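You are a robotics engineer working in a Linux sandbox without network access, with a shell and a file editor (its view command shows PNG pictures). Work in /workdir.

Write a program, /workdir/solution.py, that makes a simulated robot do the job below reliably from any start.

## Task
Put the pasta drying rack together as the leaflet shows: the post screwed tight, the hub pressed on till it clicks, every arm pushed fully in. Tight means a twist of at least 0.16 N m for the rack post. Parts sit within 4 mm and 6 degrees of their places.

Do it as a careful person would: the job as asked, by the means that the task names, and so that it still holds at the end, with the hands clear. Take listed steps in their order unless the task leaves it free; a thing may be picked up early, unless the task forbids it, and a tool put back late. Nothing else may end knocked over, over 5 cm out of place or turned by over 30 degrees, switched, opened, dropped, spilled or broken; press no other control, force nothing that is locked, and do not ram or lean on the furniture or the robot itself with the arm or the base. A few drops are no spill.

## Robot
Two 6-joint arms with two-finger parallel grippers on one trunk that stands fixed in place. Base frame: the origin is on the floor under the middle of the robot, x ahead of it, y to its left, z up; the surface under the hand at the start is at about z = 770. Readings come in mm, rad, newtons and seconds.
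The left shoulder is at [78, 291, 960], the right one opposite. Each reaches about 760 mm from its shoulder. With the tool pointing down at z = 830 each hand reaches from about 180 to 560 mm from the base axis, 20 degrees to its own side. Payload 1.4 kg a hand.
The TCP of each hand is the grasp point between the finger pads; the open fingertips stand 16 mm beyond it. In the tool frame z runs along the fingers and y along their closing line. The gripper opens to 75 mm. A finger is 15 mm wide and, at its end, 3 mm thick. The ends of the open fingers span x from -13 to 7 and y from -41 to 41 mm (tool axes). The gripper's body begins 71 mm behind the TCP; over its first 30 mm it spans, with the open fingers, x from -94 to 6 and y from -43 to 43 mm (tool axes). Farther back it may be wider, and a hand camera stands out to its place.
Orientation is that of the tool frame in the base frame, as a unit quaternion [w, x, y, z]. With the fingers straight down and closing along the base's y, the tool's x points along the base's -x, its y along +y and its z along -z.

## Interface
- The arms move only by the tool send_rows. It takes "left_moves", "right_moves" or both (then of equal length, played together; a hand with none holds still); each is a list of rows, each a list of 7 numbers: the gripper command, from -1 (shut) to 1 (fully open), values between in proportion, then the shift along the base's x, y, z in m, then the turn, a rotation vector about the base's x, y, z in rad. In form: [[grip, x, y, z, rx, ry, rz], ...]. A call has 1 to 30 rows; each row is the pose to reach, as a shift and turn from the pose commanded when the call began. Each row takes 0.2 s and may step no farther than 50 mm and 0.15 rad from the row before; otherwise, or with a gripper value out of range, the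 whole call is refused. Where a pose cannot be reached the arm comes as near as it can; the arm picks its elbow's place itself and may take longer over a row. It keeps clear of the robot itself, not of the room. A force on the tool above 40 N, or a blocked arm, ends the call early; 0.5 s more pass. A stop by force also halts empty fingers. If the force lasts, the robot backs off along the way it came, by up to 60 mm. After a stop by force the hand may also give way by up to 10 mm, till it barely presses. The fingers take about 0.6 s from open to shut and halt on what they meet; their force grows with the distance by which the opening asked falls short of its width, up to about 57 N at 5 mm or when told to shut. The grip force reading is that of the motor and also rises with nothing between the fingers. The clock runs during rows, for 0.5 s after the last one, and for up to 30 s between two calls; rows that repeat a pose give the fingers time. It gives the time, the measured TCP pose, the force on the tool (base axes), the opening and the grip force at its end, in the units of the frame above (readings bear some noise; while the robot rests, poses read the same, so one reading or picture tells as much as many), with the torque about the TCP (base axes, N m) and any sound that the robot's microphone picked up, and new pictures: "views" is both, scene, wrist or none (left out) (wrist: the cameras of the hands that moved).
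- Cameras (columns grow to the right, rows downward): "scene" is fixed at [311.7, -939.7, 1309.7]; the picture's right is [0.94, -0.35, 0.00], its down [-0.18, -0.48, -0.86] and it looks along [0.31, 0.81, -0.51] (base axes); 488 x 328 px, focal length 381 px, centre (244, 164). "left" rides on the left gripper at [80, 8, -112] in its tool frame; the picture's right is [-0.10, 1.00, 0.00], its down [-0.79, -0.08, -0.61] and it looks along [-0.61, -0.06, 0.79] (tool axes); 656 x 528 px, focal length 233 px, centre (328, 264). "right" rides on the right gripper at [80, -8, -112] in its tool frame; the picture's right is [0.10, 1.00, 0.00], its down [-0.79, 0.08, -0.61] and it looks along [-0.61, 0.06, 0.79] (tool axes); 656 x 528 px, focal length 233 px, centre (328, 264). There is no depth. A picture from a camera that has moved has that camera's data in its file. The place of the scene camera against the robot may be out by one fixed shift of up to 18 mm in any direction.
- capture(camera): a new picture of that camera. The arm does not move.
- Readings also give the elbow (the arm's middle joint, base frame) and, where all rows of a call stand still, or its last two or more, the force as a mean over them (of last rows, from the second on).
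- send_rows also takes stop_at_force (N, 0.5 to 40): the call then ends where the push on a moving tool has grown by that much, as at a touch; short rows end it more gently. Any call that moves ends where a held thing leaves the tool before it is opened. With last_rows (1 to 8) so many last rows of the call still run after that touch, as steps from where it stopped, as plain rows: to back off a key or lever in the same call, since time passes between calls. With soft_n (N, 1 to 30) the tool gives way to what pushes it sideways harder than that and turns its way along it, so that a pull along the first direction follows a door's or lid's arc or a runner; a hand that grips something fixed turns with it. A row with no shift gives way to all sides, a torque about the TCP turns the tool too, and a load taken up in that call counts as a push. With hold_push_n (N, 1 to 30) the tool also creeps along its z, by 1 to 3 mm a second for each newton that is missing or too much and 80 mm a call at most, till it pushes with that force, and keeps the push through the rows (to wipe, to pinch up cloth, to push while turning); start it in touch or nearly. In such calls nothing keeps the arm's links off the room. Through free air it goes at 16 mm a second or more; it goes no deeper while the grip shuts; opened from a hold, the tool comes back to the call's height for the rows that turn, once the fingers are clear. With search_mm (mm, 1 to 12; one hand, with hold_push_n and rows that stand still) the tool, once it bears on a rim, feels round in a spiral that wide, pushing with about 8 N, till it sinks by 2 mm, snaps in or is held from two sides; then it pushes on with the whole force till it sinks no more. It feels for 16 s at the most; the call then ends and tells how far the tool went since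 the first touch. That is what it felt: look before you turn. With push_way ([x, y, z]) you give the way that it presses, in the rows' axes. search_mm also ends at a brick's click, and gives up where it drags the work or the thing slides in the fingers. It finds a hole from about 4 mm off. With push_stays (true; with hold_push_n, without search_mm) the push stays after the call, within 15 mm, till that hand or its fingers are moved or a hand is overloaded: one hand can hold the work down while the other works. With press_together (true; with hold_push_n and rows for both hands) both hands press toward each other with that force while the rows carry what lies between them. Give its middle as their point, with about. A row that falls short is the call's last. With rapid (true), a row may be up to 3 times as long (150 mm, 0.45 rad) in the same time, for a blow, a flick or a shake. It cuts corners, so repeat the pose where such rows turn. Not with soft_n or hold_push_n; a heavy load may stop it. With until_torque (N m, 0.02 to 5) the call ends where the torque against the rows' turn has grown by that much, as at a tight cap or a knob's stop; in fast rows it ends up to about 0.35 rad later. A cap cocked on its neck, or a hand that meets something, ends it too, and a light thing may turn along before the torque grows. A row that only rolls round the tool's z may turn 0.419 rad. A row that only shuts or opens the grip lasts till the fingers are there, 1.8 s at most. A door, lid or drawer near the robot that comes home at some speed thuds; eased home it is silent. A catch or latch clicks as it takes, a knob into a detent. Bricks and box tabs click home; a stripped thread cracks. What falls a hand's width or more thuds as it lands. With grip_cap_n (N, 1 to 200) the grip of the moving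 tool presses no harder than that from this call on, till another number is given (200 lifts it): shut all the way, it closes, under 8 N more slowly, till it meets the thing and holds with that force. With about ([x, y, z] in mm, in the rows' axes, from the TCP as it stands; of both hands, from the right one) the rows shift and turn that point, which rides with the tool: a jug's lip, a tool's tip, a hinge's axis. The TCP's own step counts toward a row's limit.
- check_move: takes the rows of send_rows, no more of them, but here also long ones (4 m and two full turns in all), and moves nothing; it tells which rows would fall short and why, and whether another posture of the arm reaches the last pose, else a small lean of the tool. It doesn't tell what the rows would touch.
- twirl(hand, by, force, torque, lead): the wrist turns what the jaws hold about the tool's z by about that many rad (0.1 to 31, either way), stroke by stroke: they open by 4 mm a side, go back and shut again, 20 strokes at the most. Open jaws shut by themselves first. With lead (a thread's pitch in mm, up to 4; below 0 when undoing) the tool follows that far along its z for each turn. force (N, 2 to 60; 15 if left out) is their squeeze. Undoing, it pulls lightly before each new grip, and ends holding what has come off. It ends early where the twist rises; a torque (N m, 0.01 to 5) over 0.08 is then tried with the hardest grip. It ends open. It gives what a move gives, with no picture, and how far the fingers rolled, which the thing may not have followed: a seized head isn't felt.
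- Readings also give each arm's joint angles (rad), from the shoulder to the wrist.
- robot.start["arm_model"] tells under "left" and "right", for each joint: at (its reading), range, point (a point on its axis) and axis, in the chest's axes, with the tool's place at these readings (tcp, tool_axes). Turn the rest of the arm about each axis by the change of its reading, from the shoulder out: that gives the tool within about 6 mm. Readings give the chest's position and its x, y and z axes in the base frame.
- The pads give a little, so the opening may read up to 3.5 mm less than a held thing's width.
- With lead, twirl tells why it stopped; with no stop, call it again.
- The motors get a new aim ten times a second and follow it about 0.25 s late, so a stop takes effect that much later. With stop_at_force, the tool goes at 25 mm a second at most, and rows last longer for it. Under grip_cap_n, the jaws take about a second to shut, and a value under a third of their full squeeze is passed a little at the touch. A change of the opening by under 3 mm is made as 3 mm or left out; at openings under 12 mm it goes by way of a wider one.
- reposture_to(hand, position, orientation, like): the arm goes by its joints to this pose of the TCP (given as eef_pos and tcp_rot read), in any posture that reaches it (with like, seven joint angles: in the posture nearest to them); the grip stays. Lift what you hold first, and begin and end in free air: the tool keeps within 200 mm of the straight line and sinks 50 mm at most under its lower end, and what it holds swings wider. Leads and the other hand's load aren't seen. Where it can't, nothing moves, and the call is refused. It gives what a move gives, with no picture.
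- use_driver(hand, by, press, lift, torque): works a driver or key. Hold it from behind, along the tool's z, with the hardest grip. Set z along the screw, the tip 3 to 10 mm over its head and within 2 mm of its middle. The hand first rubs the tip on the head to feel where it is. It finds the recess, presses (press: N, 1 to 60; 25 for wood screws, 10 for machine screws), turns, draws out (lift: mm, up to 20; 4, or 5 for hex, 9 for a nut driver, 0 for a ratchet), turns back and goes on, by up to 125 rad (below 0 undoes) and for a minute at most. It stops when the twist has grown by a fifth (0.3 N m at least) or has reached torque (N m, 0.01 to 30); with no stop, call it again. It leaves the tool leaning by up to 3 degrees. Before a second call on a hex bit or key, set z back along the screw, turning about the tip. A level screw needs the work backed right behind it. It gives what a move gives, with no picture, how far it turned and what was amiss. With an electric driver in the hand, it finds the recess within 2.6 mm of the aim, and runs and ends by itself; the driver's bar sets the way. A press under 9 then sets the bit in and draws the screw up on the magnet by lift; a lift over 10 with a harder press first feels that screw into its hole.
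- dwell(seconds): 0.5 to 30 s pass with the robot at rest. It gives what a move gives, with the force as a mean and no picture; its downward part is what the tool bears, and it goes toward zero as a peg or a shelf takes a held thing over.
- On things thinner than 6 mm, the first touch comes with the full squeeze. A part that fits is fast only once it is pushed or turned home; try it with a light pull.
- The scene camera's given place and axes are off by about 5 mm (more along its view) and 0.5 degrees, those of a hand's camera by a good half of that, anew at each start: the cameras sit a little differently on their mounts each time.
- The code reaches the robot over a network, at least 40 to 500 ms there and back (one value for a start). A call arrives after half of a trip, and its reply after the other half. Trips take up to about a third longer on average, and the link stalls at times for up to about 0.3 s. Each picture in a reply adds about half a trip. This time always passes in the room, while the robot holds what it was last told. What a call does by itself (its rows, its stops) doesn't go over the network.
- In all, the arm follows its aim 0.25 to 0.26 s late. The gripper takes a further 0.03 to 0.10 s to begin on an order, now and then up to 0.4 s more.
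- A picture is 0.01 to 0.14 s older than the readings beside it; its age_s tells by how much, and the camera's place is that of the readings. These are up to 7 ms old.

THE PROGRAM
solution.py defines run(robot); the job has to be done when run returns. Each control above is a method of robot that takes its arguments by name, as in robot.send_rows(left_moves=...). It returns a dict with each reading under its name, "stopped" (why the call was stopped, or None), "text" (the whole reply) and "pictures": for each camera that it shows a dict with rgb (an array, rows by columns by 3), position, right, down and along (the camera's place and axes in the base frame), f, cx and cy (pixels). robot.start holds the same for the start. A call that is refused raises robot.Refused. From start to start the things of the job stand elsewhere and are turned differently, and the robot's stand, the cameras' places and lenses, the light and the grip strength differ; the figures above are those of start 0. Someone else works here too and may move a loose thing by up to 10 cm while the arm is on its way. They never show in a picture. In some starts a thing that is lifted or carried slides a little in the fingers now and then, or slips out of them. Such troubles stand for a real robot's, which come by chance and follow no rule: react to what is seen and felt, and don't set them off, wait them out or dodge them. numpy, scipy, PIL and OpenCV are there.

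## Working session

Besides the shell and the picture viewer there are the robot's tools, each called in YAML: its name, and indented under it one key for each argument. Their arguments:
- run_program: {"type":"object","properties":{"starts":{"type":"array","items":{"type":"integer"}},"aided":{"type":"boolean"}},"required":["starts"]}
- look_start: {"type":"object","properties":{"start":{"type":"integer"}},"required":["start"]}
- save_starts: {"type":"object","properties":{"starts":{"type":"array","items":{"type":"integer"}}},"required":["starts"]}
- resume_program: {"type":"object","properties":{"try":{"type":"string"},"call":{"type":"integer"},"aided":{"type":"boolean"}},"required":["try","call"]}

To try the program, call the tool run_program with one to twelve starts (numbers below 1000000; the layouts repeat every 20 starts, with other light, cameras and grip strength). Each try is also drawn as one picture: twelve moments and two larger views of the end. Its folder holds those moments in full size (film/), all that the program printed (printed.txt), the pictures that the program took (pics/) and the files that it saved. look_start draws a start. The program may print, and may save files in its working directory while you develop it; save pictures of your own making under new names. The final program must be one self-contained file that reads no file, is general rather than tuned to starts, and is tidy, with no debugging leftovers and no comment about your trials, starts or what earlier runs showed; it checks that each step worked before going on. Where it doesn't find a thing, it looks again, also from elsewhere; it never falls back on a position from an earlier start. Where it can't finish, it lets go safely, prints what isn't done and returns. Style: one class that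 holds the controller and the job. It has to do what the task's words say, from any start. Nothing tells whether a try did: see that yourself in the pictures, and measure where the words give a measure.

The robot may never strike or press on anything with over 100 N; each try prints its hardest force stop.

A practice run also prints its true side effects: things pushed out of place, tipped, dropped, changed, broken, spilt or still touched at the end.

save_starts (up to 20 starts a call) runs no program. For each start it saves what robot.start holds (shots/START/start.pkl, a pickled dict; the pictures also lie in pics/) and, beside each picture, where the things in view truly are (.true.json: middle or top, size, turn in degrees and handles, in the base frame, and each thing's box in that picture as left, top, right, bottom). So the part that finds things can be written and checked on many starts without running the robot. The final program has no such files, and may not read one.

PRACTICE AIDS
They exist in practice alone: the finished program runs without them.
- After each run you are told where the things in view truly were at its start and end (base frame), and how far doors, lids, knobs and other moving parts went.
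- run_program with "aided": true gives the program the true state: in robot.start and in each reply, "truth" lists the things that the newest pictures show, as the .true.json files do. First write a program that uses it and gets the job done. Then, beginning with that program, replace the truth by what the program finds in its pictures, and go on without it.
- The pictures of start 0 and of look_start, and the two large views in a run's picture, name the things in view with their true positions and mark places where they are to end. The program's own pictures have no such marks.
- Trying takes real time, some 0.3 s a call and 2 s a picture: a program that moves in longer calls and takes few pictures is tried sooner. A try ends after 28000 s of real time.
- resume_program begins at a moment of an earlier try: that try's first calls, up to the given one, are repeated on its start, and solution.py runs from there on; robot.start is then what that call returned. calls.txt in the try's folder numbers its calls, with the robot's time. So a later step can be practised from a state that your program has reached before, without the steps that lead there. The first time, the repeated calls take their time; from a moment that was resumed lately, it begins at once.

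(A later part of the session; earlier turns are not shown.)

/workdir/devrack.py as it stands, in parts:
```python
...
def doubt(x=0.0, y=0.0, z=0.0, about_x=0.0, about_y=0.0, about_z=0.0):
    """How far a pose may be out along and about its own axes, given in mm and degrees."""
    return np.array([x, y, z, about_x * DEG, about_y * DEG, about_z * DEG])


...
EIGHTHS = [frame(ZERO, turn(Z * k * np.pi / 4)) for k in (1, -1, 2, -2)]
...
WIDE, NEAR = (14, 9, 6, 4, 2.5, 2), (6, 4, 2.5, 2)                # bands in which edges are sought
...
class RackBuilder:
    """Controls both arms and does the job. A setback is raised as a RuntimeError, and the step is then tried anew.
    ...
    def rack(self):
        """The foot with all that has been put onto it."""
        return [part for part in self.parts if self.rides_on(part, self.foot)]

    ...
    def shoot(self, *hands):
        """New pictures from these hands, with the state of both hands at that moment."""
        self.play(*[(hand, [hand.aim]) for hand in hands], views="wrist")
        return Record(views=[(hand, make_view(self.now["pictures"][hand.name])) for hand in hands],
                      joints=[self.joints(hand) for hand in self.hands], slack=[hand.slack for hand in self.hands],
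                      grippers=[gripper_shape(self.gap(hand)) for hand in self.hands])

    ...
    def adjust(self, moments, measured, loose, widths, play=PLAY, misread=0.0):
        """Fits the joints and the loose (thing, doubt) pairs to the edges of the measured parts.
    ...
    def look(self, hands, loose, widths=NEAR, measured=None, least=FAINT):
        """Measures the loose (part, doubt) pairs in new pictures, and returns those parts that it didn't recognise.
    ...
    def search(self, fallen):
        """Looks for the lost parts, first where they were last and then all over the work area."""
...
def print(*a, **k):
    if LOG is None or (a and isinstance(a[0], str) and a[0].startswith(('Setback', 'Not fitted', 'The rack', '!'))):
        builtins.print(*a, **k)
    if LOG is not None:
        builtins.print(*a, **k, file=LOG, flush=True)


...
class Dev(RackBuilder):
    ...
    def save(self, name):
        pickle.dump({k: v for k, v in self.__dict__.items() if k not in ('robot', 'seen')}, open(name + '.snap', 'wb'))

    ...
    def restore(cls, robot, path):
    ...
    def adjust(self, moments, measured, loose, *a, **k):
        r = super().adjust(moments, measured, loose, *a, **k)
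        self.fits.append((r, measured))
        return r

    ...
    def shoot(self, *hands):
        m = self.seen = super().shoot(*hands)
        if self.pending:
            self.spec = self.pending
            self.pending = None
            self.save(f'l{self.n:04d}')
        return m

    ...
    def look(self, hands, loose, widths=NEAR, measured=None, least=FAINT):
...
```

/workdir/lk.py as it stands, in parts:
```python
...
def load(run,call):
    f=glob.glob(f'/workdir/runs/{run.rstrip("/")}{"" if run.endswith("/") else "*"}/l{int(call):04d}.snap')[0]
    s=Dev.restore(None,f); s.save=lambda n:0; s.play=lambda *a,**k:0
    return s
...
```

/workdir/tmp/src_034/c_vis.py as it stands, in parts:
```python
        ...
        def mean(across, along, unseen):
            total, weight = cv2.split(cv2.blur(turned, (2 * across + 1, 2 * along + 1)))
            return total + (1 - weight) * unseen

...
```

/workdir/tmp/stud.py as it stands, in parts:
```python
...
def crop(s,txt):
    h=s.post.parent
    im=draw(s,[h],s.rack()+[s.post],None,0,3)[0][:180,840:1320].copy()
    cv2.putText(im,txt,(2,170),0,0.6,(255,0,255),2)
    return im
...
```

```bash
cd /workdir && uptime && ls runs/047_start777/pics | grep png | sed -n 1,110p | tr '\n' ' '; echo; awk '$2>380 && $2<640' runs/047_start777/calls.txt | awk '{printf "%s:%s%s ", $1, $2, ($4=="send_rows"?"":"R")} END{print ""}'; grep -n "== seat_hub" -A22 runs/048_start777/log.txt | cut -c1-260
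```

```text
 04:22:52 up 17:56,  0 users,  load average: 0.31, 0.12, 0.05
000_left.png 000_right.png 000_scene.png 005_left.png 007_left.png 010_left.png 014_right.png 017_right.png 019_right.png 025_right.png 026_right.png 029_right.png 034_right.png 038_left.png 038_right.png 043_left.png 043_right.png 050_left.png 050_right.png 057_right.png 065_right.png 072_right.png 081_right.png 088_right.png 097_right.png 104_right.png 112_right.png 120_right.png 128_right.png 136_right.png 143_right.png 151_right.png 159_left.png 163_right.png 171_right.png 178_right.png 189_right.png 191_right.png 195_right.png 198_left.png 198_right.png 202_left.png 202_right.png 227_left.png 227_right.png 235_right.png 238_right.png 242_right.png 263_left.png 263_right.png 270_right.png 273_right.png 279_right.png 302_left.png 302_right.png 309_right.png 312_right.png 316_right.png 336_left.png 336_right.png 342_right.png 346_right.png 350_right.png 372_left.png 372_right.png 378_right.png 381_right.png 387_right.png 410_left.png 410_right.png 417_right.png 420_right.png 426_right.png 446_left.png 446_right.png 452_right.png 455_right.png 461_right.png 483_left.png 483_right.png 489_right.png 492_right.png 499_right.png 519_left.png 519_right.png 527_right.png 530_right.png 534_right.png 553_left.png 553_right.png 561_right.png 564_right.png 568_right.png 587_left.png 587_right.png 595_right.png 598_right.png 604_right.png 624_left.png 624_right.png 632_right.png 635_right.png 641_right.png 661_left.png 661_right.png 669_right.png 672_right.png 678_right.png 698_left.png 698_right.png 
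135:380.2 136:381.4 137:382.6 138:387.9 139:388.9 140:392.4 141:393.8 142:399.9 143:401.1 144:402.4 145:407.7 146:408.7 147:412.0 148:413.2 149:419.5 150:420.6 151:421.8 152:424.0 153:425.1 154:431.2 155:432.1 156:435.5 157:436.5 158:439.8 159:441.5 160:443.6 161:444.6 162:449.2 163:453.7 164:454.7 165:458.3 166:461.4 167:462.4 168:465.9 169:467.1 170:468.2 171:469.4 172:470.6 173:471.7 174:472.9 175:474.2 176:475.4 177:476.5 178:477.7 179:478.9 180:480.1 181:481.2 182:482.4 183:483.6 184:484.7 185:485.9 186:487.1 187:488.3 188:490.2 189:491.4 190:493.5 191:494.5 192:499.3 193:500.3 194:503.7 195:508.1 196:509.3 197:512.8 198:513.7 199:516.3 200:518.0 201:519.0 202:520.5 203:521.9 204:524.1 205:525.0 206:528.4 207:529.8 208:530.9 209:532.1 210:533.2 211:534.6 212:535.7 213:537.0 214:538.2 215:539.3 216:540.5 217:541.7 218:542.8 219:544.0 220:545.1 221:546.3 222:548.0 223:549.4 224:551.6 225:552.5 226:557.4 227:560.8 228:565.3 229:566.3 230:570.0 231:571.0 232:573.5 233:575.3 234:576.2 235:579.6 236:582.8 237:584.2 238:586.2 239:588.3 240:589.3 241:592.7 242:595.8 243:599.0 244:600.2 245:601.4 246:602.5 247:603.7 248:604.8 249:606.1 250:607.2 251:608.4 252:609.6 253:610.7 254:611.9 255:613.0 256:614.2 257:615.3 258:616.5 259:618.3 260:619.5 261:621.6 262:622.6 263:627.7 264:631.2 265:635.6 266:636.8 
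64:== seat_hub call 157 t 435.4 rack [492.84 -147.11 780.56]
65-  [160] look r x1  hub:0.23 e24/139 [-0.6 0.9 0 0 0 0.2] slack [0.2] 
66-  [161] land r [-0.5 -0.8 -1.3]
67-  [162] look r x1  hub:0.10 e19/136 [0.1 0.8 0 0 0 -0.1] slack [0.3] 
68-  [163] land r [0.7 0.1 1]
69-  [166] look r x1  hub:0.78 e113/127 [0.3 -0.3 0 -0.2 0.1 -0.1] slack [0.0] 
70-  [169] look lr x1  hub:0.60 e111/213 [0.1 -0.1 -0.1 0.1 0 0] AT [6.1 3.2 28.4] tilt [0.2 -0.1] foot:0.50 e57/117 [-4.5 -4.2 0 0 0 0] slack [0.5, 0.1] 
71-  [170] land r [0.6 -0.4 -2.7]
72-  [171] land r [-0.4 0.7 0.5]
73-  [172] look lr x1  hub:0.58 e104/210 [0 0 0 0.1 -0.1 0] AT [-1.2 -0.2 5.3] tilt [0.1 -0.2] foot:0.30 e45/124 [-0.2 0.3 0 0 0 0] slack [0.6, 0.2] 
74-  [173] land r [0.1 -0.3 -0.4]
75-  [174] push 1.5:6.1
76-  [184] t=489.9 send_rows None ['heard: snap']
77-  [184] push 6:11.8 8:12.1 10:11.7 12:11.5 14:11.4 16:11.2 18:11.1 20:11.3 22:12.8 24:14.9
78-  [188] look lr x1  hub:0.54 e91/213 [0 0 0.6 0 0 0] AT [0 0 -14] tilt [0 0] foot:0.58 e70/129 [-0.2 -0.2 0 0 0 0] slack [0.5, 0.1] 
79-== place_rack call 188 t 496.2 rack [497.14 -151.89 780.56]
80-  [193] look r x1  foot:0.22 e14/105 [0.1 1.1 0 0 0 0] slack [0.5] 
81-  [196] look r x1  foot:0.29 e20/107 [-0.3 -0.4 0 0 0 0] slack [0.6] 
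82-  [199] stroke r 89->-41 got -42 twist 0.63 shift [-6 51] moved [1 49] at [497 -103]
83-  [202] look r x1  foot:0.53 e25/103 [3.3 1 0 0 0 0] slack [0.7] 
84-  [203] land r [-0.8 1 -3.7]
85-  [206] stroke r 94->-36 got -37 twist 0.57 shift [-11 54] moved [-2 50] at [499 -54]
86-== fit_arm call 208 t 548.8 rack [498.69 -54.3 780.56]
```

```bash
cd /workdir && grep -n "Setback\|^==" runs/048_start119/log.txt | cut -c1-200; sed -n '/\[54[0-9]\]/,/\[56[0-9]\]/p' runs/048_start119/log.txt | cut -c1-230 | head -30
```

```text
1:== survey call 0 t 0.0 rack None
4:== stand_post call 16 t 34.9 rack [638.34 -138.91 779.57]
38:== screw_post call 76 t 177.2 rack [638.7 -136.59 779.57]
69:== bring_rack_near call 162 t 397.6 rack [649.08 -140.68 779.57]
77:== seat_hub call 183 t 454.2 rack [493.85 -147.45 779.57]
80:Setback: the hub is not seen where it should be.
82:== seat_hub call 191 t 481.0 rack [493.85 -147.45 779.57]
97:== place_rack call 222 t 540.4 rack [497.95 -149.09 779.57]
104:== fit_arm call 242 t 592.9 rack [500.22 -54.04 779.57]
129:== fit_arm call 293 t 687.4 rack [497.34 -57.52 779.57]
156:== fit_arm call 343 t 785.5 rack [492.57 -55.77 779.57]
178:== fit_arm call 388 t 868.8 rack [493 -55.69 779.57]
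201:== fit_arm call 432 t 953.0 rack [494.45 -55.65 779.57]
226:== fit_arm call 483 t 1049.0 rack [480.35 -55.74 779.57]
251:== fit_arm call 530 t 1137.8 rack [481.77 -53.96 779.57]
280:== fit_arm call 583 t 1238.7 rack [486.54 -53.19 779.57]
325:Setback: the rack does not turn as it should.
326:== fit_arm call 671 t 1422.6 rack [480.46 -57.45 779.57]
363:== inspect call 744 t 1566.9 rack [479.22 -55.35 779.57]
  [540] look l x1  foot:0.00 e0/0 [-0.3 0.5 0 0 0 0] slack [0.7] 
  [543] look l x1  foot:0.02 e4/4 [0.1 1 0 0 0 0.9] slack [0.4] 
  [544] land l [-1.7 2.3 -3.7]
  [545] land l [-1.8 0.9 -2.1]
  [548] stroke l -29->-49 got -51 twist -0.37 shift [6 6] moved [3 4] at [487 -54]
  [549] look l x1  foot:0.01 e0/1 [-0.2 -1.4 0 0 0 0.2] slack [0.5] 
!  [550] mistaken foot True [78, 13, 14, 44, 77]
  [551] mistaken foot False [67, 7, 11, 78, 23]
  [554] look r x1  arm 6:0.35 e0/15 [-2 -2.4 4.5 0.2 -0.4 0] slack [0.5] 
  [555] land r [-1.2 0 -2.2]
  [556] look r x1  arm 6:0.01 e1/15 [-0.2 -0.4 0.1 0.1 -0.1 0] slack [0.5] 
  [557] land r [-0.1 0.5 -0.8]
  [560] look r x1  arm 6:0.79 e13/13 [-0.1 -0.9 0.8 0.3 -0.8 0] slack [0.0] 
```

```bash
cd /workdir && python3 - <<'E'
rows=[l.split() for l in open('runs/047_start777/calls.txt')]
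t=[float(r[1]) for r in rows]
out=[]
for i in range(160,420):
    d=t[i]-t[i-1]
    out.append(('R' if rows[i][3]!='send_rows' else '.' if 1.05<d<1.55 else f' {rows[i][0]}:{d:.1f} '))
print(''.join(out))
E
ls runs/047_start777/pics | grep png | sed -n 111,200p | tr '\n' ' '; cat runs/047_start777/pics/227_left.json
python3 - <<'E'
from PIL import Image
names=['198','202','227','263','302','336','372','698']
ims=[Image.open(f'/workdir/runs/047_start777/pics/{n}_left.png') for n in names]
W=Image.new('RGB',(4*400,2*400))
for k,im in enumerate(ims):
    W.paste(im.crop((228,100,428,300)).resize((400,400),Image.LANCZOS),(k%4*400,k//4*400))
W.save('/workdir/tmp/v777.png')
E
```

```text
 161:1.0  162:4.6  163:4.5  164:1.0  165:3.6  166:3.1  167:1.0  168:3.5 ................... 188:1.9 . 190:2.1  191:1.0  192:4.8  193:1.0  194:3.4  195:4.4 . 197:3.5  198:0.9  199:2.6  200:1.7  201:1.0 .. 204:2.2  205:0.9  206:3.4 ............... 222:1.7 . 224:2.2  225:0.9  226:4.9  227:3.4  228:4.5  229:1.0  230:3.7  231:1.0  232:2.5  233:1.8  234:0.9  235:3.4  236:3.2 . 238:2.0  239:2.1  240:1.0  241:3.4  242:3.1  243:3.2 ............... 259:1.8 . 261:2.1  262:1.0  263:5.1  264:3.5  265:4.4 . 267:3.5  268:1.0  269:2.5  270:1.8  271:0.9 .. 274:2.1  275:1.0 ............... 291:1.8 . 293:2.4  294:1.0  295:5.1  296:3.5  297:4.4 . 299:3.5  300:0.9  301:2.6  302:1.7  303:1.0  304:1.6 . 306:2.2  307:0.9  308:3.4  309:3.2 ............... 325:1.8 . 327:2.2  328:0.9  329:5.0  330:3.5  331:4.4 . 333:3.5  334:1.0  335:2.5  336:1.8  337:1.0  338:3.3  339:3.2 . 341:1.6  342:2.2  343:0.9  344:3.4  345:3.2  346:3.2 ............... 362:1.7  363:1.6  364:2.1  365:1.0  366:5.1  367:3.4  368:4.6 . 370:3.5  371:1.0  372:2.5  373:1.8  374:1.0  375:3.3  376:3.1 . 378:1.6  379:2.2  380:0.9  381:1.9 .............. 396:1.8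 . 398:2.2  399:1.0  400:4.9  401:3.4  402:4.5 . 404:3.5  405:1.0  406:2.5  407:1.8  408:1.0  409:3.4  410:3.1 . 412:2.0  413:2.1  414:1.0  415:3.4  416:3.1 ....
706_right.png 709_right.png 715_right.png 736_left.png 736_right.png 742_right.png 746_right.png 752_right.png 772_left.png 772_right.png 779_right.png 782_right.png 789_right.png 810_left.png 810_right.png 817_right.png 820_right.png 826_right.png 849_left.png 849_right.png 855_right.png 858_right.png 864_right.png 885_left.png 885_right.png 891_right.png 894_right.png 900_right.png 920_left.png 920_right.png {"position": [389.6, 99.4, 990.5], "right": [0.9177, 0.3759, 0.1287], "down": [-0.1765, 0.0955, 0.9797], "along": [0.3559, -0.9217, 0.1539], "f": 233.2, "cx": 328.0, "cy": 264.0, "age_s": 0.029}
```

View /workdir/tmp/v777.png

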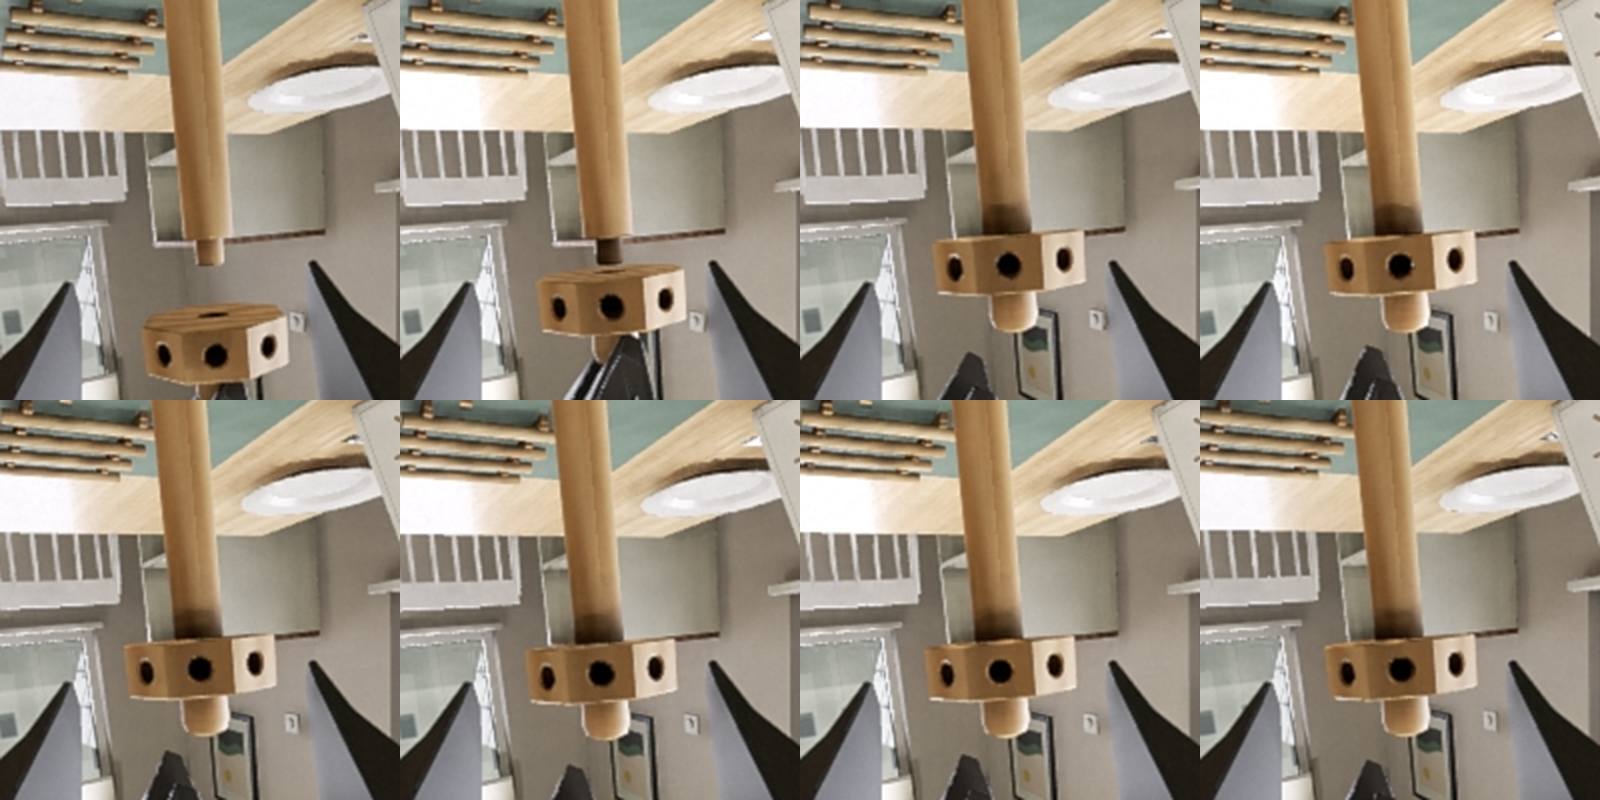

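```bash
cd /workdir && cat runs/04[0-8]_*/log.txt 2>/dev/null | grep -o "heard[^']*" | sort | uniq -c; sed -n 251,362p runs/048_start119/log.txt | cut -c1-175 | grep -v "land\|push" 
```

```text
     27 heard: snap
== fit_arm call 530 t 1137.8 rack [481.77 -53.96 779.57]
  [534] look l x1  foot:0.02 e7/7 [1.2 0.6 0 0 0 -0.3] slack [0.6] 
  [539] stroke l -5->-75 got -77 twist -0.21 shift [6 3] moved [-1 -2] at [482 -57]
  [540] look l x1  foot:0.00 e0/0 [-0.3 0.5 0 0 0 0] slack [0.7] 
  [543] look l x1  foot:0.02 e4/4 [0.1 1 0 0 0 0.9] slack [0.4] 
  [548] stroke l -29->-49 got -51 twist -0.37 shift [6 6] moved [3 4] at [487 -54]
  [549] look l x1  foot:0.01 e0/1 [-0.2 -1.4 0 0 0 0.2] slack [0.5] 
!  [550] mistaken foot True [78, 13, 14, 44, 77]
  [551] mistaken foot False [67, 7, 11, 78, 23]
  [554] look r x1  arm 6:0.35 e0/15 [-2 -2.4 4.5 0.2 -0.4 0] slack [0.5] 
  [556] look r x1  arm 6:0.01 e1/15 [-0.2 -0.4 0.1 0.1 -0.1 0] slack [0.5] 
  [560] look r x1  arm 6:0.79 e13/13 [-0.1 -0.9 0.8 0.3 -0.8 0] slack [0.0] 
  [562] look lr x1  arm 6:0.27 e9/20 [-0.4 0.1 0.7 0.1 0.1 0] AT [7.2 1.3 29] tilt [-0.7 -0.4] foot:0.30 e67/112 [-0.6 0.7 0 0 0 0.1] slack [0.7, 0.6] 
  [565] look lr x1  arm 6:0.25 e10/13 [0 0.1 -0.2 0.1 0.1 0] AT [-1.5 0.1 5] tilt [0 -0.1] foot:0.30 e90/128 [0.1 -0.1 0 0 0 0] slack [0.7, 0.4] 
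  [575] look lr x1  arm 6:0.24 e8/18 [0.4 0 0.3 0 -1.7 0] AT [0 0.4 -20.4] tilt [-1 0.7] foot:0.31 e58/104 [0 -0.1 0 0 0 0] slack [0.7, 0.3] 
  [578] look lr x1  arm 6:0.25 e9/18 [0.1 0 -0.2 0 0 0] AT [0.1 0.5 -20.5] tilt [0 0] foot:0.36 e63/102 [0 -0.2 0 0 0 0] slack [0.7, 0.4] 
  [582] look lr x1  arm 6:0.29 e6/17 [-0.1 0.3 0.2 -0.2 0 0] AT [-0.5 0 -20.4] tilt [2.5 0.2] foot:0.37 e64/100 [-0.3 0.2 0 0 0 0] slack [0.8, 0.6] 
== fit_arm call 583 t 1238.7 rack [486.54 -53.19 779.57]
  [587] look l x1  foot:0.07 e1/4 [-1.1 -0.7 0 0 0 0.3] slack [0.6] 
  [592] stroke l -5->-75 got -77 twist -0.31 shift [1 2] moved [-6 -3] at [482 -56]
  [593] look l x1  foot:0.01 e0/0 [-0.5 1.3 0 0 0 0.3] slack [0.7] 
  [596] look l x1  foot:0.02 e5/18 [-0.8 -1.4 0 0 0 0.1] slack [0.5] 
  [602] stroke l -5->-75 got -78 twist -0.38 shift [8 5] moved [-2 -1] at [479 -59]
  [603] look l x1  foot:0.01 e0/6 [-1.1 0.3 0 0 0 4.3] slack [1.1] 
  [606] look l x1  foot:0.01 e0/5 [3.5 -1.5 0 0 0 0.4] slack [0.8] 
  [609] stroke l -6->-76 got -77 twist -0.34 shift [8 9] moved [5 8] at [485 -53]
  [610] look l x1  foot:0.00 e0/6 [-1.1 -3.7 0 0 0 0] slack [0.9] 
  [613] look l x1  foot:0.05 e1/14 [2.9 2.3 0 0 0 0.7] slack [0.6] 
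  [618] stroke l -5->-63 got -65 twist -0.31 shift [5 3] moved [-3 -1] at [481 -56]
  [619] look l x1  foot:0.00 e0/2 [1.1 -1.9 0 0 0 0] slack [0.6] 
  [622] look l x1  foot:0.00 e0/11 [0.1 0.3 0 0 0 0] slack [0.5] 
!  [627] mistaken foot True [68, 81, 88, 100, 85]
  [630] look l x1  foot:0.02 e0/6 [-1 -0.6 0 0 0 0.3] slack [0.7] 
  [634] stroke l -5->-75 got -77 twist -0.28 shift [8 4] moved [2 0] at [483 -56]
  [635] look l x1  foot:0.00 e0/5 [-0.9 0.1 0 0 0 1.2] slack [0.6] 
  [638] look l x1  foot:0.06 e3/15 [-0.6 -2.2 0 0 0 0.4] slack [0.6] 
  [642] stroke l -5->-75 got -77 twist -0.21 shift [6 7] moved [1 4] at [484 -55]
  [643] look l x1  foot:0.02 e0/15 [-0.9 -1.1 0 0 0 -0.1] slack [0.6] 
  [646] look l x14  foot:0.01 e0/7 [0.6 -0.6 0 0 0 0.5] slack [0.5] 
  [649] stroke l -6->-75 got -77 twist -0.29 shift [6 4] moved [2 4] at [485 -52]
  [650] look l x1  foot:0.00 e0/7 [0.3 -2.3 0 0 0 0.7] slack [0.8] 
  [653] look l x1  foot:0.01 e0/13 [2.1 0.6 0 0 0 -0.4] slack [0.8] 
  [658] stroke l -5->-60 got -62 twist -0.29 shift [6 2] moved [-3 -4] at [480 -58]
  [659] look l x1  foot:0.01 e0/0 [-0.6 -0.2 0 0 0 -0.2] slack [0.7] 
  [662] look l x1  foot:0.00 e0/10 [-0.4 0.3 0 0 0 0.5] slack [0.7] 
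!  [667] mistaken foot True [68, 93, 92, 107, 129]
    ['fit_arm:1613', 'bring_hole:1599'] call 667
Setback: the rack does not turn as it should.
== fit_arm call 671 t 1422.6 rack [480.46 -57.45 779.57]
  [674] look l x1  foot:0.11 e5/30 [-2.3 -2.2 0 0 0 0.6] slack [0.7] 
  [677] look l x1  foot:0.06 e2/5 [0.7 0.8 0 0 0 -0.3] slack [0.6] 
  [680] stroke l -5->-75 got -78 twist -0.39 shift [7 6] moved [0 3] at [482 -55]
  [681] look l x5  foot:0.01 e0/5 [0.8 5.1 0 0 0 7.6] slack [0.6] 
  [684] look l x1  foot:0.04 e7/16 [-0.1 -0.8 0 0 0 0.3] slack [0.5] 
  [688] stroke l -5->-80 got -83 twist -0.32 shift [9 -1] moved [0 -9] at [480 -60]
  [689] look l x1  foot:0.02 e0/5 [-1.7 0.9 0 0 0 0.2] slack [1.3] 
  [692] look l x1  foot:0.04 e0/8 [3.4 -2.1 0 0 0 0.8] slack [0.7] 
  [696] stroke l -6->-76 got -78 twist -0.38 shift [8 10] moved [0 7] at [481 -55]
  [697] look l x1  foot:0.00 e0/8 [0.2 -2.1 0 0 0 0.3] slack [0.8] 
  [700] look l x1  foot:0.02 e0/16 [1.9 1 0 0 0 0.4] slack [0.8] 
  [705] stroke l -5->-62 got -63 twist -0.29 shift [10 5] moved [4 4] at [484 -53]
  [706] look l x1  foot:0.00 e0/7 [2 -1.8 0 0 0 -0.2] slack [0.7] 
  [709] look l x1  foot:0.01 e0/11 [0.3 0.5 0 0 0 0.1] slack [0.6] 
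  [714] mistaken foot False [111, 44, 40, 61, 40]
  [717] look r x1  arm 8:0.04 e3/15 [-0.4 1.1 1.1 -0.2 -0.4 0] slack [0.1] 
  [719] look r x1  arm 8:0.84 e15/15 [0 0 -0.4 0.1 -0.1 0] slack [0.0] 
  [723] look r x1  arm 8:0.80 e13/13 [-0.2 -0.7 0.5 0.6 0.1 0] slack [0.0] 
  [725] look lr x1  arm 8:0.28 e10/19 [0.3 -0.1 -0.5 0 0.1 0] AT [6.8 0.6 25.6] tilt [-0.7 -0.2] foot:0.35 e70/105 [1.6 0.5 0 0 0 0.1] slack [0.8, 0.5] 
  [728] look lr x1  arm 8:0.29 e11/13 [0.1 0.1 -0.3 0.1 0.1 0] AT [0.5 1.8 5.3] tilt [-0.1 -0.4] foot:0.32 e96/116 [-0.1 -0.2 0 0 0 0] slack [0.8, 0.5] 
  [739] look lr x1  arm 8:0.26 e9/16 [0.1 0 0.3 0 -0.3 0] AT [0 0.4 -20.7] tilt [0.2 0.1] foot:0.37 e80/111 [0.2 0.1 0 0 0 0.1] slack [0.9, 0.4] 
  [743] look lr x25  arm 8:0.10 e1/15 [0.4 1.1 2 -0.9 0.2 0] AT [-0.2 -0.1 -18.5] tilt [2.7 0.9] foot:0.34 e73/115 [1.1 0.2 0 0 0 -0.4] slack [0.7, 0.4] 
```

```bash
cd /workdir && for d in runs/04[3-8]_*; do [ -f $d/log.txt ] && echo "$d $(grep -c 'mistaken foot True' $d/log.txt) $(grep -c 'mistaken foot' $d/log.txt) $(grep -c 'stroke' $d/log.txt)"; done | tr '\n' ';'; ls runs/048_start119 | head -80 | tr '\n' ' '; cat lk.py | head -40
```

```text
runs/043_start53 0 8 26;runs/043_start54 0 8 26;runs/043_start55 0 8 28;runs/043_start56 0 9 29;runs/043_start57 0 8 30;runs/043_start58 0 8 27;runs/043_start59 2 11 32;runs/043_start63 0 8 32;runs/043_start65 0 8 29;runs/043_start66 0 8 26;runs/043_start67 0 8 26;runs/043_start69 0 8 28;runs/045_start60 0 9 27;runs/045_start61 0 8 28;runs/045_start62 0 8 26;runs/045_start64 0 8 29;runs/045_start68 0 8 28;runs/045_start70 0 8 28;runs/045_start71 0 8 30;runs/045_start72 0 8 29;runs/045_start74 0 8 28;runs/045_start76 0 8 28;runs/045_start79 0 8 30;runs/045_start86 0 8 25;runs/048_start119 3 11 39;runs/048_start523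 0 8 28;runs/048_start777 0 8 29;c0000_survey.snap c0016_stand_post.snap c0076_screw_post.snap c0162_bring_rack_near.snap c0183_seat_hub.snap c0191_seat_hub.snap c0222_place_rack.snap c0242_fit_arm.snap c0293_fit_arm.snap c0343_fit_arm.snap c0388_fit_arm.snap c0432_fit_arm.snap c0483_fit_arm.snap c0530_fit_arm.snap c0583_fit_arm.snap c0671_fit_arm.snap c0744_inspect.snap calls.txt film film.png l0019.snap l0022.snap l0026.snap l0029.snap l0032.snap l0041.snap l0050.snap l0059.snap l0069.snap l0075.snap l0080.snap l0086.snap l0093.snap l0100.snap l0107.snap l0113.snap l0119.snap l0125.snap l0131.snap l0137.snap l0143.snap l0149.snap l0155.snap l0162.snap l0165.snap l0172.snap l0178.snap l0186.snap l0194.snap l0196.snap l0200.snap l0203.snap l0206.snap l0222.snap l0227.snap l0230.snap l0236.snap l0246.snap l0249.snap l0255.snap l0258.snap l0264.snap l0267.snap l0271.snap l0273.snap l0276.snap l0288.snap l0292.snap l0297.snap l0304.snap l0307.snap l0315.snap l0318.snap l0322.snap l0324.snap l0327.snap l0338.snap l0342.snap l0347.snap l0351.snap """lk.py run call [crop-radius] : redo a look offline and draw the fitted edges"""
import sys,glob
from devrack import *
from PIL import Image
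def load(run,call):
    f=glob.glob(f'/workdir/runs/{run.rstrip("/")}{"" if run.endswith("/") else "*"}/l{int(call):04d}.snap')[0]
    s=Dev.restore(None,f); s.save=lambda n:0; s.play=lambda *a,**k:0
    return s
def draw(s,hands,parts,focus=None,rad=90,S=3,dots=True):
    m=RackBuilder.shoot(s,*hands); tools=s.tools_at(m); ims=[]
    for h,v in m.views:
        back=inverse(tools[h.index]@h.mount); allp=parts+[p for p in s.known() if p not in parts]
        poses=back@np.array([s.pose(p,tools) for p in allp]+tools)
        body,pts,found,n,clear,w=mark_edges(v,[p.kind.shape for p in allp]+m.grippers,poses,len(parts),2)
        uv=project(np.einsum('nij,nj->ni',poses[body,:3,:3],pts[:,:3])+poses[body,:3,3],v.f,v.centre)
        ok=(np.abs(np.sum((uv-found)*n,1))<1)&(clear>.3)
        im=cv2.resize(s.now['pictures'][h.name]['rgb'].astype(np.uint8),None,fx=S,fy=S,interpolation=cv2.INTER_CUBIC)
        if dots:
          for p,g in zip(uv,ok): cv2.circle(im,tuple(((p+0.5)*S*16-8).astype(int).tolist()),14,(0,0,255) if g else (255,0,0),-1,cv2.LINE_AA,4)
        if focus is not None:
            c=np.clip(project(carry(back,focus),v.f,v.centre),rad,v.size-rad); im=im[int((c[1]-rad)*S):int((c[1]+rad)*S),int((c[0]-rad)*S):int((c[0]+rad)*S)]
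        ims.append(im)
    return ims
def tile(ims,out='tmp/a.png',W=1400):
    x=y=h=w=0;pos=[]
    for im in ims:
        if x+im.shape[1]>W and x: x=0;y+=h;h=0
        pos.append((x,y));x+=im.shape[1];h=max(h,im.shape[0]);w=max(w,x)
    o=Image.new('RGB',(w,y+h))
    for im,p in zip(ims,pos):o.paste(Image.fromarray(im),p)
    o.save(out)
if __name__=='__main__':
    ims=[]; rad=int(sys.argv[2])
    for a in sys.argv[3:]:
        s=load(sys.argv[1],a); s.n=int(a); hands,loose,widths,measured=s.spec
        loose=[(next(q for q in s.parts if q.name==p.name),d) for p,d in loose]
        s.look(hands,loose,widths,measured); p=loose[-1][0] if loose[-1][0] is not s.foot else loose[0][0]
        focus=s.pose(p)[:3,3] if p.seat else s.middle(p)
        if p is s.foot and s.hub.parent is s.post: focus=s.middle(s.hub)
        ims+=draw(s,hands,measured or s.known(),focus if rad else None,rad,max(1,round(230/rad)) if rad else 1)
```

```bash
cd /workdir && cat > tmp/eighth.py <<'E'
import sys,glob,re,pickle
sys.path.insert(0,'/workdir')
import devrack
from lk import *
devrack.print=lambda *a,**k:0
from multiprocessing import Pool
def one(job):
    d,call,lookcall,flag=job
    s=Dev.restore(None,f'{d}/l{lookcall:04d}.snap'); s.save=lambda n:0; s.play=lambda *a,**k:0; s.n=lookcall
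    hands,loose,widths,measured=s.spec
    if loose[0][0].name!='foot' or len(hands)!=1: return None
    hands=[s.hands[h.index] for h in hands]
    RackBuilder.look(s,hands,[(s.foot,loose[0][1])],widths,s.rack())
    m=RackBuilder.shoot(s,*hands); local=s.foot.local; meas=s.rack(); tell=np.array([p in s.arms for p in meas]); out=[]
    if not tell.any(): return None
    for ch in [np.eye(4)]+EIGHTHS:
        s.foot.local=local@ch
        r=RackBuilder.adjust(s,[m],meas,[(s.foot,doubt(2,2,0,0,0,2))],NEAR)
        out.append((r.matched[tell],r.shown[tell]))
    return job,out
jobs=[]
for d in sorted(glob.glob('runs/04[358]_*')):
    last=None
    for l in open(d+'/log.txt'):
        m=re.search(r'\[(\d+)\] look',l)
        if m: last=int(m[1])
        m=re.search(r'\[(\d+)\] mistaken foot (\w+)',l)
        if m: jobs.append((d,int(m[1]),last,m[2]))
with Pool(4) as p: res=[r for r in p.map(one,jobs) if r]
pickle.dump(res,open('tmp/eighth.pkl','wb'))
print(len(res))
E
nproc; OMP_NUM_THREADS=1 nohup python3 tmp/eighth.py > tmp/eighth.out 2>&1 &
cd /workdir; cat > solution.py <<'E'
def run(robot):
    print([l for l in robot.start["text"].splitlines() if not l.startswith(("left", "right", "chest"))])
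E
```

```text
2
```

resume_program:
  try: "047_start777"
  call: 172

```text
start 777: the program ran to its end; ended at 471 s after 0 calls; force stops 0; side effects: pasta hub is still touched; picture: runs/049_start777/film.png
truly, at the start (base frame, mm): rack arm middle [520.0, 109.0, 793.0], turned -90.0 degrees; rack arm middle [520.0, -391.0, 793.0], turned -90.0 degrees; rack arm middle [520.0, 154.0, 793.0], turned -90.0 degrees; rack arm middle [520.0, -436.0, 793.0], turned -90.0 degrees; rack arm middle [520.0, 199.0, 793.0], turned -90.0 degrees; rack arm middle [520.0, -481.0, 793.0], turned -90.0 degrees; rack arm middle [520.0, 244.0, 793.0], turned -90.0 degrees; rack arm middle [520.0, -526.0, 793.0], turned -90.0 degrees; rack post middle [553.0, -327.0, 801.0], turned -90.0 degrees; rack hub middle [510.0, 32.0, 806.0], turned -90.0 degrees; tea towel middle [514.0, 450.0, 771.0], its own corners [[719.0, 292.0, 771.0], [722.0, 593.0, 771.0], [319.0, 602.0, 771.0], [316.0, 300.0, 771.0]], 100% lying open
truly, at the end (base frame, mm): rack arm middle [520.0, 110.0, 793.0], turned -90.0 degrees; rack arm middle [520.0, -390.0, 793.0], turned -90.0 degrees; rack arm middle [520.0, 155.0, 793.0], turned -90.0 degrees; rack arm middle [520.0, -435.0, 793.0], turned -90.0 degrees; rack arm middle [520.0, 200.0, 793.0], turned -90.0 degrees; rack arm middle [520.0, -480.0, 793.0], turned -90.0 degrees; rack arm middle [520.0, 245.0, 793.0], turned -90.0 degrees; rack arm middle [520.0, -525.0, 793.0], turned -90.0 degrees; rack post middle [494.0, -145.0, 907.0], turned 148.0 degrees; rack hub middle [494.0, -145.0, 1039.0], turned -106.0 degrees; pasta rack foot middle [494.0, -145.0, 796.0], turned 125.0 degrees; green work board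 middle [570.0, -140.0, 783.0], turned -90.0 degrees; pasta rack leaflet middle [893.0, -115.0, 903.0], turned -90.0 degrees
truly, parts that move: pepper mill top turns from 0 (shut) to 360 (open) degrees: -0 at the start, -0 to -0 on the way, -0 at the end
['t: 470.6']
```

```bash
cd /workdir; cp tmp/final_046.py solution.py; cat tmp/eighth.out; for d in runs/04[358]_*; do grep -B3 "== place_rack" $d/log.txt | grep -o "push.*\|AT \[[^]]*\]" | tr '\n' ' ' | awk '{print $2, $(NF-6), $(NF-5), $(NF-4), "|", $NF}'; done; python3 - <<'E'
import pickle,numpy as np
np.set_printoptions(precision=2,suppress=True,linewidth=200)
res=pickle.load(open('/workdir/tmp/eighth.pkl','rb'))
sh=[];ab=[]
for job,out in res:
    m,s=out[0]
    if job[3]=='False':
        sh+=list((m/np.maximum(s,1))[s>15])
        if len(m)<=4:
            for m2,s2 in out[1:3]: ab+=list((m2/np.maximum(s2,1))[s2>15])
print('present',np.percentile(sh,[1,5,25,50,75,95]),'absent',np.percentile(ab,[5,25,50,75,95,99]))
for thr in (0.6,0.5,0.45,0.4):
    for n in range(1,8):
        d=[]
        for job,out in res:
            if len(out[0][0])==n and job[3]=='False':
                sc=[np.sum(m-thr*s) for m,s in out]
                d.append((sc[0]-max(sc[1:3]),sc[0]-max(sc[3:])))
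        d=np.array(d); print(thr,n,len(d),'45:',np.percentile(d[:,0],[0,10,50]),'90:',np.percentile(d[:,1],[0,10,50]))
for job,out in res:
    if job[3]=='True' or '119' in job[0] and len(out[0][0])>4:
        print(job); 
        for m,s in out: print('   ',' '.join(f'{a:.0f}/{b:.0f}' for a,b in zip(m,s)), [round(float(np.sum(m-t*s))) for t in (0.6,0.5,0.4)])
E
```

```text
196
6:12.7 22:14.6 24:15.4 26:18.7 | -13.9]
6:9.2 22:14.7 24:14.8 26:17.4 | -14.3]
6:8.7 22:16.0 24:16.5 26:17.6 | -14.5]
6:13.0 20:12.4 22:14.4 24:16.3 | -14.2]
6:10.0 20:11.1 22:12.3 24:14.8 | -14]
6:12.7 20:12.2 22:12.9 24:14.6 | -14]
6:11.6 20:12.4 22:12.1 24:14.3 | -13.9]
6:12.6 20:13.0 22:12.7 24:15.1 | -14.3]
6:11.5 20:12.3 22:12.2 24:13.0 | -13.8]
6:12.9 22:13.2 24:14.6 26:16.7 | -14.4]
6:12.2 22:14.7 24:16.4 26:17.4 | -14]
6:11.1 22:15.5 24:16.2 26:16.7 | -13.6]
6:12.1 22:12.1 24:13.4 26:17.9 | -13.8]
6:11.6 22:13.1 24:14.1 26:18.0 | -13.9]
6:12.4 22:13.3 24:14.7 26:17.0 | -14.2]
6:12.1 20:11.8 22:13.4 24:14.3 | -13.9]
6:12.3 22:14.8 24:14.8 26:16.6 | -14]
6:11.6 22:13.7 24:14.5 26:16.8 | -13.8]
6:11.1 22:15.6 24:15.7 26:16.5 | -14]
6:10.5 22:14.5 24:14.6 26:17.3 | -13.9]
6:12.6 22:14.5 24:14.8 26:16.0 | -14]
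6:12.5 20:13.5 22:14.2 24:14.1 | -14.3]
6:8.4 20:12.5 22:13.0 24:14.3 | -14.3]
6:9.5 22:14.7 24:14.9 26:15.4 | -14.1]
6:11.9 20:11.0 22:12.1 24:14.8 | -13.9]
6:12.0 20:12.3 22:14.0 24:15.4 | -14.2]
6:11.8 20:11.3 22:12.8 24:14.9 | -14]
present [0.49 0.65 0.81 0.93 0.98 1.  ] absent [0.   0.06 0.15 0.21 0.31 0.43]
0.6 1 27 45: [ 5.61  7.84 10.5 ] 90: [ 8.4  33.47 36.69]
0.6 2 27 45: [23.32 27.37 57.14] 90: [14.8  17.28 20.6 ]
0.6 3 28 45: [49.1  64.3  90.43] 90: [34.2  38.19 43.5 ]
0.6 4 27 45: [138.32 140.61 151.22] 90: [-3.76 -1.52 -0.61]
0.6 5 27 45: [ 89.69 100.   114.87] 90: [23.21 40.98 48.37]
0.6 6 27 45: [54.57 58.06 67.24] 90: [-9.8   4.98 11.31]
0.6 7 28 45: [ 3.16 28.52 53.04] 90: [10.13 36.88 47.81]
0.5 1 27 45: [3.15 5.08 8.35] 90: [17.5  24.5  28.82]
0.5 2 27 45: [25.89 30.59 59.68] 90: [11.  13.6 17. ]
0.5 3 28 45: [51.51 65.58 92.11] 90: [25.   29.85 34.5 ]
0.5 4 27 45: [133.16 135.51 144.86] 90: [-3.76 -1.52 -0.61]
0.5 5 27 45: [ 82.47  92.52 107.47] 90: [18.17 35.77 43.57]
0.5 6 27 45: [52.34 55.1  65.54] 90: [-6.1   8.83 15.17]
0.5 7 28 45: [ 6.68 24.61 47.94] 90: [ 4.56 35.07 39.91]
0.45 1 27 45: [1.91 3.69 7.23] 90: [15.5  20.28 24.4 ]
0.45 2 27 45: [27.13 32.17 60.94] 90: [ 9.1  11.76 15.  ]
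0.45 3 28 45: [52.71 66.36 92.94] 90: [20.4  25.26 29.85]
0.45 4 27 45: [129.79 133.13 141.64] 90: [-3.76 -1.52 -0.61]
0.45 5 27 45: [ 78.86  88.76 104.03] 90: [15.65 33.23 41.07]
0.45 6 27 45: [51.23 53.63 64.  ] 90: [-4.25 10.68 17.1 ]
0.45 7 28 45: [ 6.37 22.65 44.88] 90: [ 1.78 31.19 35.89]
0.4 1 27 45: [0.68 2.31 6.3 ] 90: [11.   15.76 20.45]
0.4 2 27 45: [28.36 33.75 61.79] 90: [ 7.2   9.92 13.  ]
0.4 3 28 45: [53.91 67.22 93.78] 90: [15.8  20.68 25.54]
0.4 4 27 45: [126.42 130.88 138.96] 90: [-3.76 -1.52 -0.61]
0.4 5 27 45: [ 75.25  85.19 100.59] 90: [13.13 30.71 38.57]
0.4 6 27 45: [50.12 52.15 62.57] 90: [-2.4  12.52 19.03]
0.4 7 28 45: [ 4.18 20.69 41.47] 90: [-1.01 26.84 31.75]
('runs/043_start59', 306, 303, 'True')
    0/0 [0, 0, 0]
    3/41 [-22, -18, -14]
    2/21 [-11, -9, -6]
    13/86 [-39, -30, -21]
    13/91 [-42, -32, -23]
('runs/043_start59', 314, 313, 'True')
    7/41 [-18, -14, -9]
    26/56 [-8, -2, 4]
    8/50 [-22, -17, -12]
    18/90 [-36, -27, -18]
    15/81 [-34, -26, -17]
('runs/048_start119', 501, 500, 'False')
    28/28 42/46 34/35 44/48 28/36 [60, 79, 98]
    0/0 3/90 19/92 30/35 42/46 [-64, -38, -11]
    3/90 33/36 0/0 15/92 46/48 [-63, -36, -9]
    35/35 28/28 44/48 42/46 3/90 [4, 28, 53]
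    42/46 44/48 28/28 35/35 15/92 [15, 39, 64]
('runs/048_start119', 550, 549, 'True')
    45/46 31/50 27/30 31/32 69/90 30/37 [63, 91, 120]
    7/90 35/37 0/0 74/91 33/50 46/47 [6, 38, 69]
    33/37 69/90 2/91 0/0 30/32 36/50 [-9, 21, 51]
    26/30 45/46 29/32 47/50 35/37 4/90 [15, 44, 72]
    48/50 31/31 46/46 30/30 0/0 66/90 [73, 97, 122]
('runs/048_start119', 551, 549, 'False')
    45/46 31/50 27/30 31/32 69/90 30/37 [63, 91, 120]
    7/90 35/37 0/0 74/91 33/50 46/47 [6, 38, 69]
    33/37 69/90 2/91 0/0 30/32 36/50 [-9, 21, 51]
    26/30 45/46 29/32 47/50 35/37 4/90 [15, 44, 72]
    48/50 31/31 46/46 30/30 0/0 66/90 [73, 97, 122]
('runs/048_start119', 627, 622, 'True')
    45/48 43/52 34/34 24/27 12/90 0/0 37/40 [20, 49, 78]
    92/92 36/40 0/0 17/90 42/52 26/27 11/48 [14, 49, 84]
    40/40 13/89 91/93 0/0 23/27 33/33 42/52 [41, 75, 108]
    34/34 8/48 25/27 44/52 37/40 15/90 89/92 [22, 61, 99]
    44/52 27/27 43/48 32/35 0/0 85/92 13/90 [38, 72, 106]
('runs/048_start119', 667, 662, 'True')
    44/48 29/50 33/33 27/27 76/89 0/0 3/39 [40, 68, 97]
    92/92 6/40 0/0 76/90 27/50 28/28 42/48 [62, 97, 131]
    2/40 76/89 86/93 0/0 27/27 33/33 34/50 [58, 91, 124]
    33/33 42/48 27/27 34/50 3/40 76/89 83/91 [70, 108, 146]
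    32/50 26/27 41/48 33/33 0/0 83/91 77/89 [89, 123, 157]
('runs/048_start119', 714, 709, 'False')
    41/48 42/50 29/34 22/27 58/89 0/0 40/40 [59, 88, 117]
    1/92 40/40 0/0 47/89 41/50 22/26 43/48 [-13, 21, 56]
    40/40 60/89 2/93 0/0 21/27 30/34 39/50 [-8, 26, 59]
    29/34 40/48 22/27 42/50 40/40 53/89 1/92 [-1, 37, 75]
    41/50 25/26 43/48 29/34 0/0 1/92 55/89 [-10, 24, 58]
```

```bash
cd /workdir && python3 - <<'E'
import pickle,numpy as np
np.set_printoptions(precision=1,suppress=True,linewidth=200)
res=pickle.load(open('/workdir/tmp/eighth.pkl','rb'))
good=[(j,o) for j,o in res if not ('119' in j[0] and j[1]>555 and j[1]<700) and not('59' in j[0] and j[3]=='True')]
for name,f,prior in [('now',lambda m,s:np.sum(m-0.6*s),lambda s:max(3,0.02*s.sum())),
               ('prior .06',lambda m,s:np.sum(m-0.6*s),lambda s:max(3,0.06*s.sum())),
               ('cap .7/.45',lambda m,s:np.sum(np.minimum(m,0.7*s)-0.45*s),lambda s:max(3,0.02*s.sum())),
               ('cap .7/.35',lambda m,s:np.sum(np.minimum(m,0.7*s)-0.35*s),lambda s:max(3,0.02*s.sum())),
               ('cap .7/.6',lambda m,s:np.sum(np.minimum(m,0.7*s)-0.6*s),lambda s:max(3,0.02*s.sum())),
               ('cap .6/.45',lambda m,s:np.sum(np.minimum(m,0.6*s)-0.45*s),lambda s:max(3,0.02*s.sum()))]:
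    print(name)
    for n in range(1,8):
        keep=[];d45=[];d90=[]
        for j,o in good:
            if len(o[0][0])!=n: continue
            sc=[f(m,s) for m,s in o]
            keep.append(sc[0]+prior(o[0][1])-max(sc[1:]))
            d45+=[sc[0]-sc[k]-prior(o[k][1]) for k in (1,2)]; d90+=[sc[0]-sc[k]-prior(o[k][1]) for k in (3,4)]
        print('  ',n,'keep',np.percentile(keep,[0,10,50]),'fix45',np.mean(np.array(d45)>0).round(2),'fix90',np.mean(np.array(d90)>0).round(2))
E
cat > solution.py <<'E'
def run(robot):
    print([l for l in robot.start["text"].splitlines() if not l.startswith(("left", "chest"))])
E
```

```text
now
   1 keep [ 8.6 10.8 13.4] fix45 1.0 fix90 1.0
   2 keep [17.8 20.3 23.6] fix45 1.0 fix90 1.0
   3 keep [37.2 41.2 46.5] fix45 1.0 fix90 1.0
   4 keep [-0.5  1.6  2.6] fix45 1.0 fix90 0.0
   5 keep [27.2 45.  52.4] fix45 1.0 fix90 1.0
   6 keep [-4.1  9.4 16.6] fix45 1.0 fix90 0.93
   7 keep [10.7 33.  53.4] fix45 0.96 fix90 1.0
prior .06
   1 keep [ 8.6 10.8 13.5] fix45 1.0 fix90 1.0
   2 keep [20.3 22.7 26.1] fix45 1.0 fix90 1.0
   3 keep [41.8 45.7 51.4] fix45 1.0 fix90 1.0
   4 keep [6.  8.  9.1] fix45 1.0 fix90 0.0
   5 keep [35.1 53.  60. ] fix45 1.0 fix90 1.0
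   6 keep [ 7.3 20.8 28.2] fix45 1.0 fix90 0.64
   7 keep [25.8 44.2 64.5] fix45 0.95 fix90 0.98
cap .7/.45
   1 keep [ 4.9  6.7 10.2] fix45 0.98 fix90 1.0
   2 keep [10.  13.5 17.4] fix45 1.0 fix90 1.0
   3 keep [24.4 28.7 33. ] fix45 1.0 fix90 1.0
   4 keep [2.1 2.6 3.2] fix45 1.0 fix90 0.0
   5 keep [24.5 32.5 37.1] fix45 1.0 fix90 1.0
   6 keep [ 7.2 11.6 15.2] fix45 1.0 fix90 0.98
   7 keep [13.4 27.8 41.3] fix45 0.98 fix90 1.0
cap .7/.35
   1 keep [2.4 4.  8.2] fix45 0.85 fix90 1.0
   2 keep [ 6.   9.8 13.3] fix45 1.0 fix90 0.98
   3 keep [15.2 20.1 24. ] fix45 1.0 fix90 1.0
   4 keep [2.1 2.6 3.2] fix45 1.0 fix90 0.0
   5 keep [19.4 27.5 32.8] fix45 1.0 fix90 1.0
   6 keep [11.4 15.2 19. ] fix45 1.0 fix90 1.0
   7 keep [11.3 22.8 32.4] fix45 0.98 fix90 1.0
cap .7/.6
   1 keep [ 8.6 10.8 13.3] fix45 1.0 fix90 1.0
   2 keep [13.7 17.6 23.4] fix45 1.0 fix90 1.0
   3 keep [38.2 41.4 46.2] fix45 1.0 fix90 1.0
   4 keep [2.1 2.6 3.2] fix45 1.0 fix90 0.0
   5 keep [32.  39.4 45. ] fix45 1.0 fix90 1.0
   6 keep [0.9 6.2 9.5] fix45 1.0 fix90 0.61
   7 keep [ 9.9 34.8 53.9] fix45 0.96 fix90 1.0
cap .6/.45
   1 keep [ 4.9  6.7 10.2] fix45 0.98 fix90 1.0
   2 keep [ 9.1 12.  16.9] fix45 1.0 fix90 1.0
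   3 keep [24.4 28.6 33. ] fix45 1.0 fix90 1.0
   4 keep [3.  3.1 3.2] fix45 1.0 fix90 0.0
   5 keep [25.1 29.3 33.2] fix45 1.0 fix90 1.0
   6 keep [ 8.8 10.7 11.4] fix45 1.0 fix90 0.96
   7 keep [11.1 26.7 41.2] fix45 0.96 fix90 1.0
```

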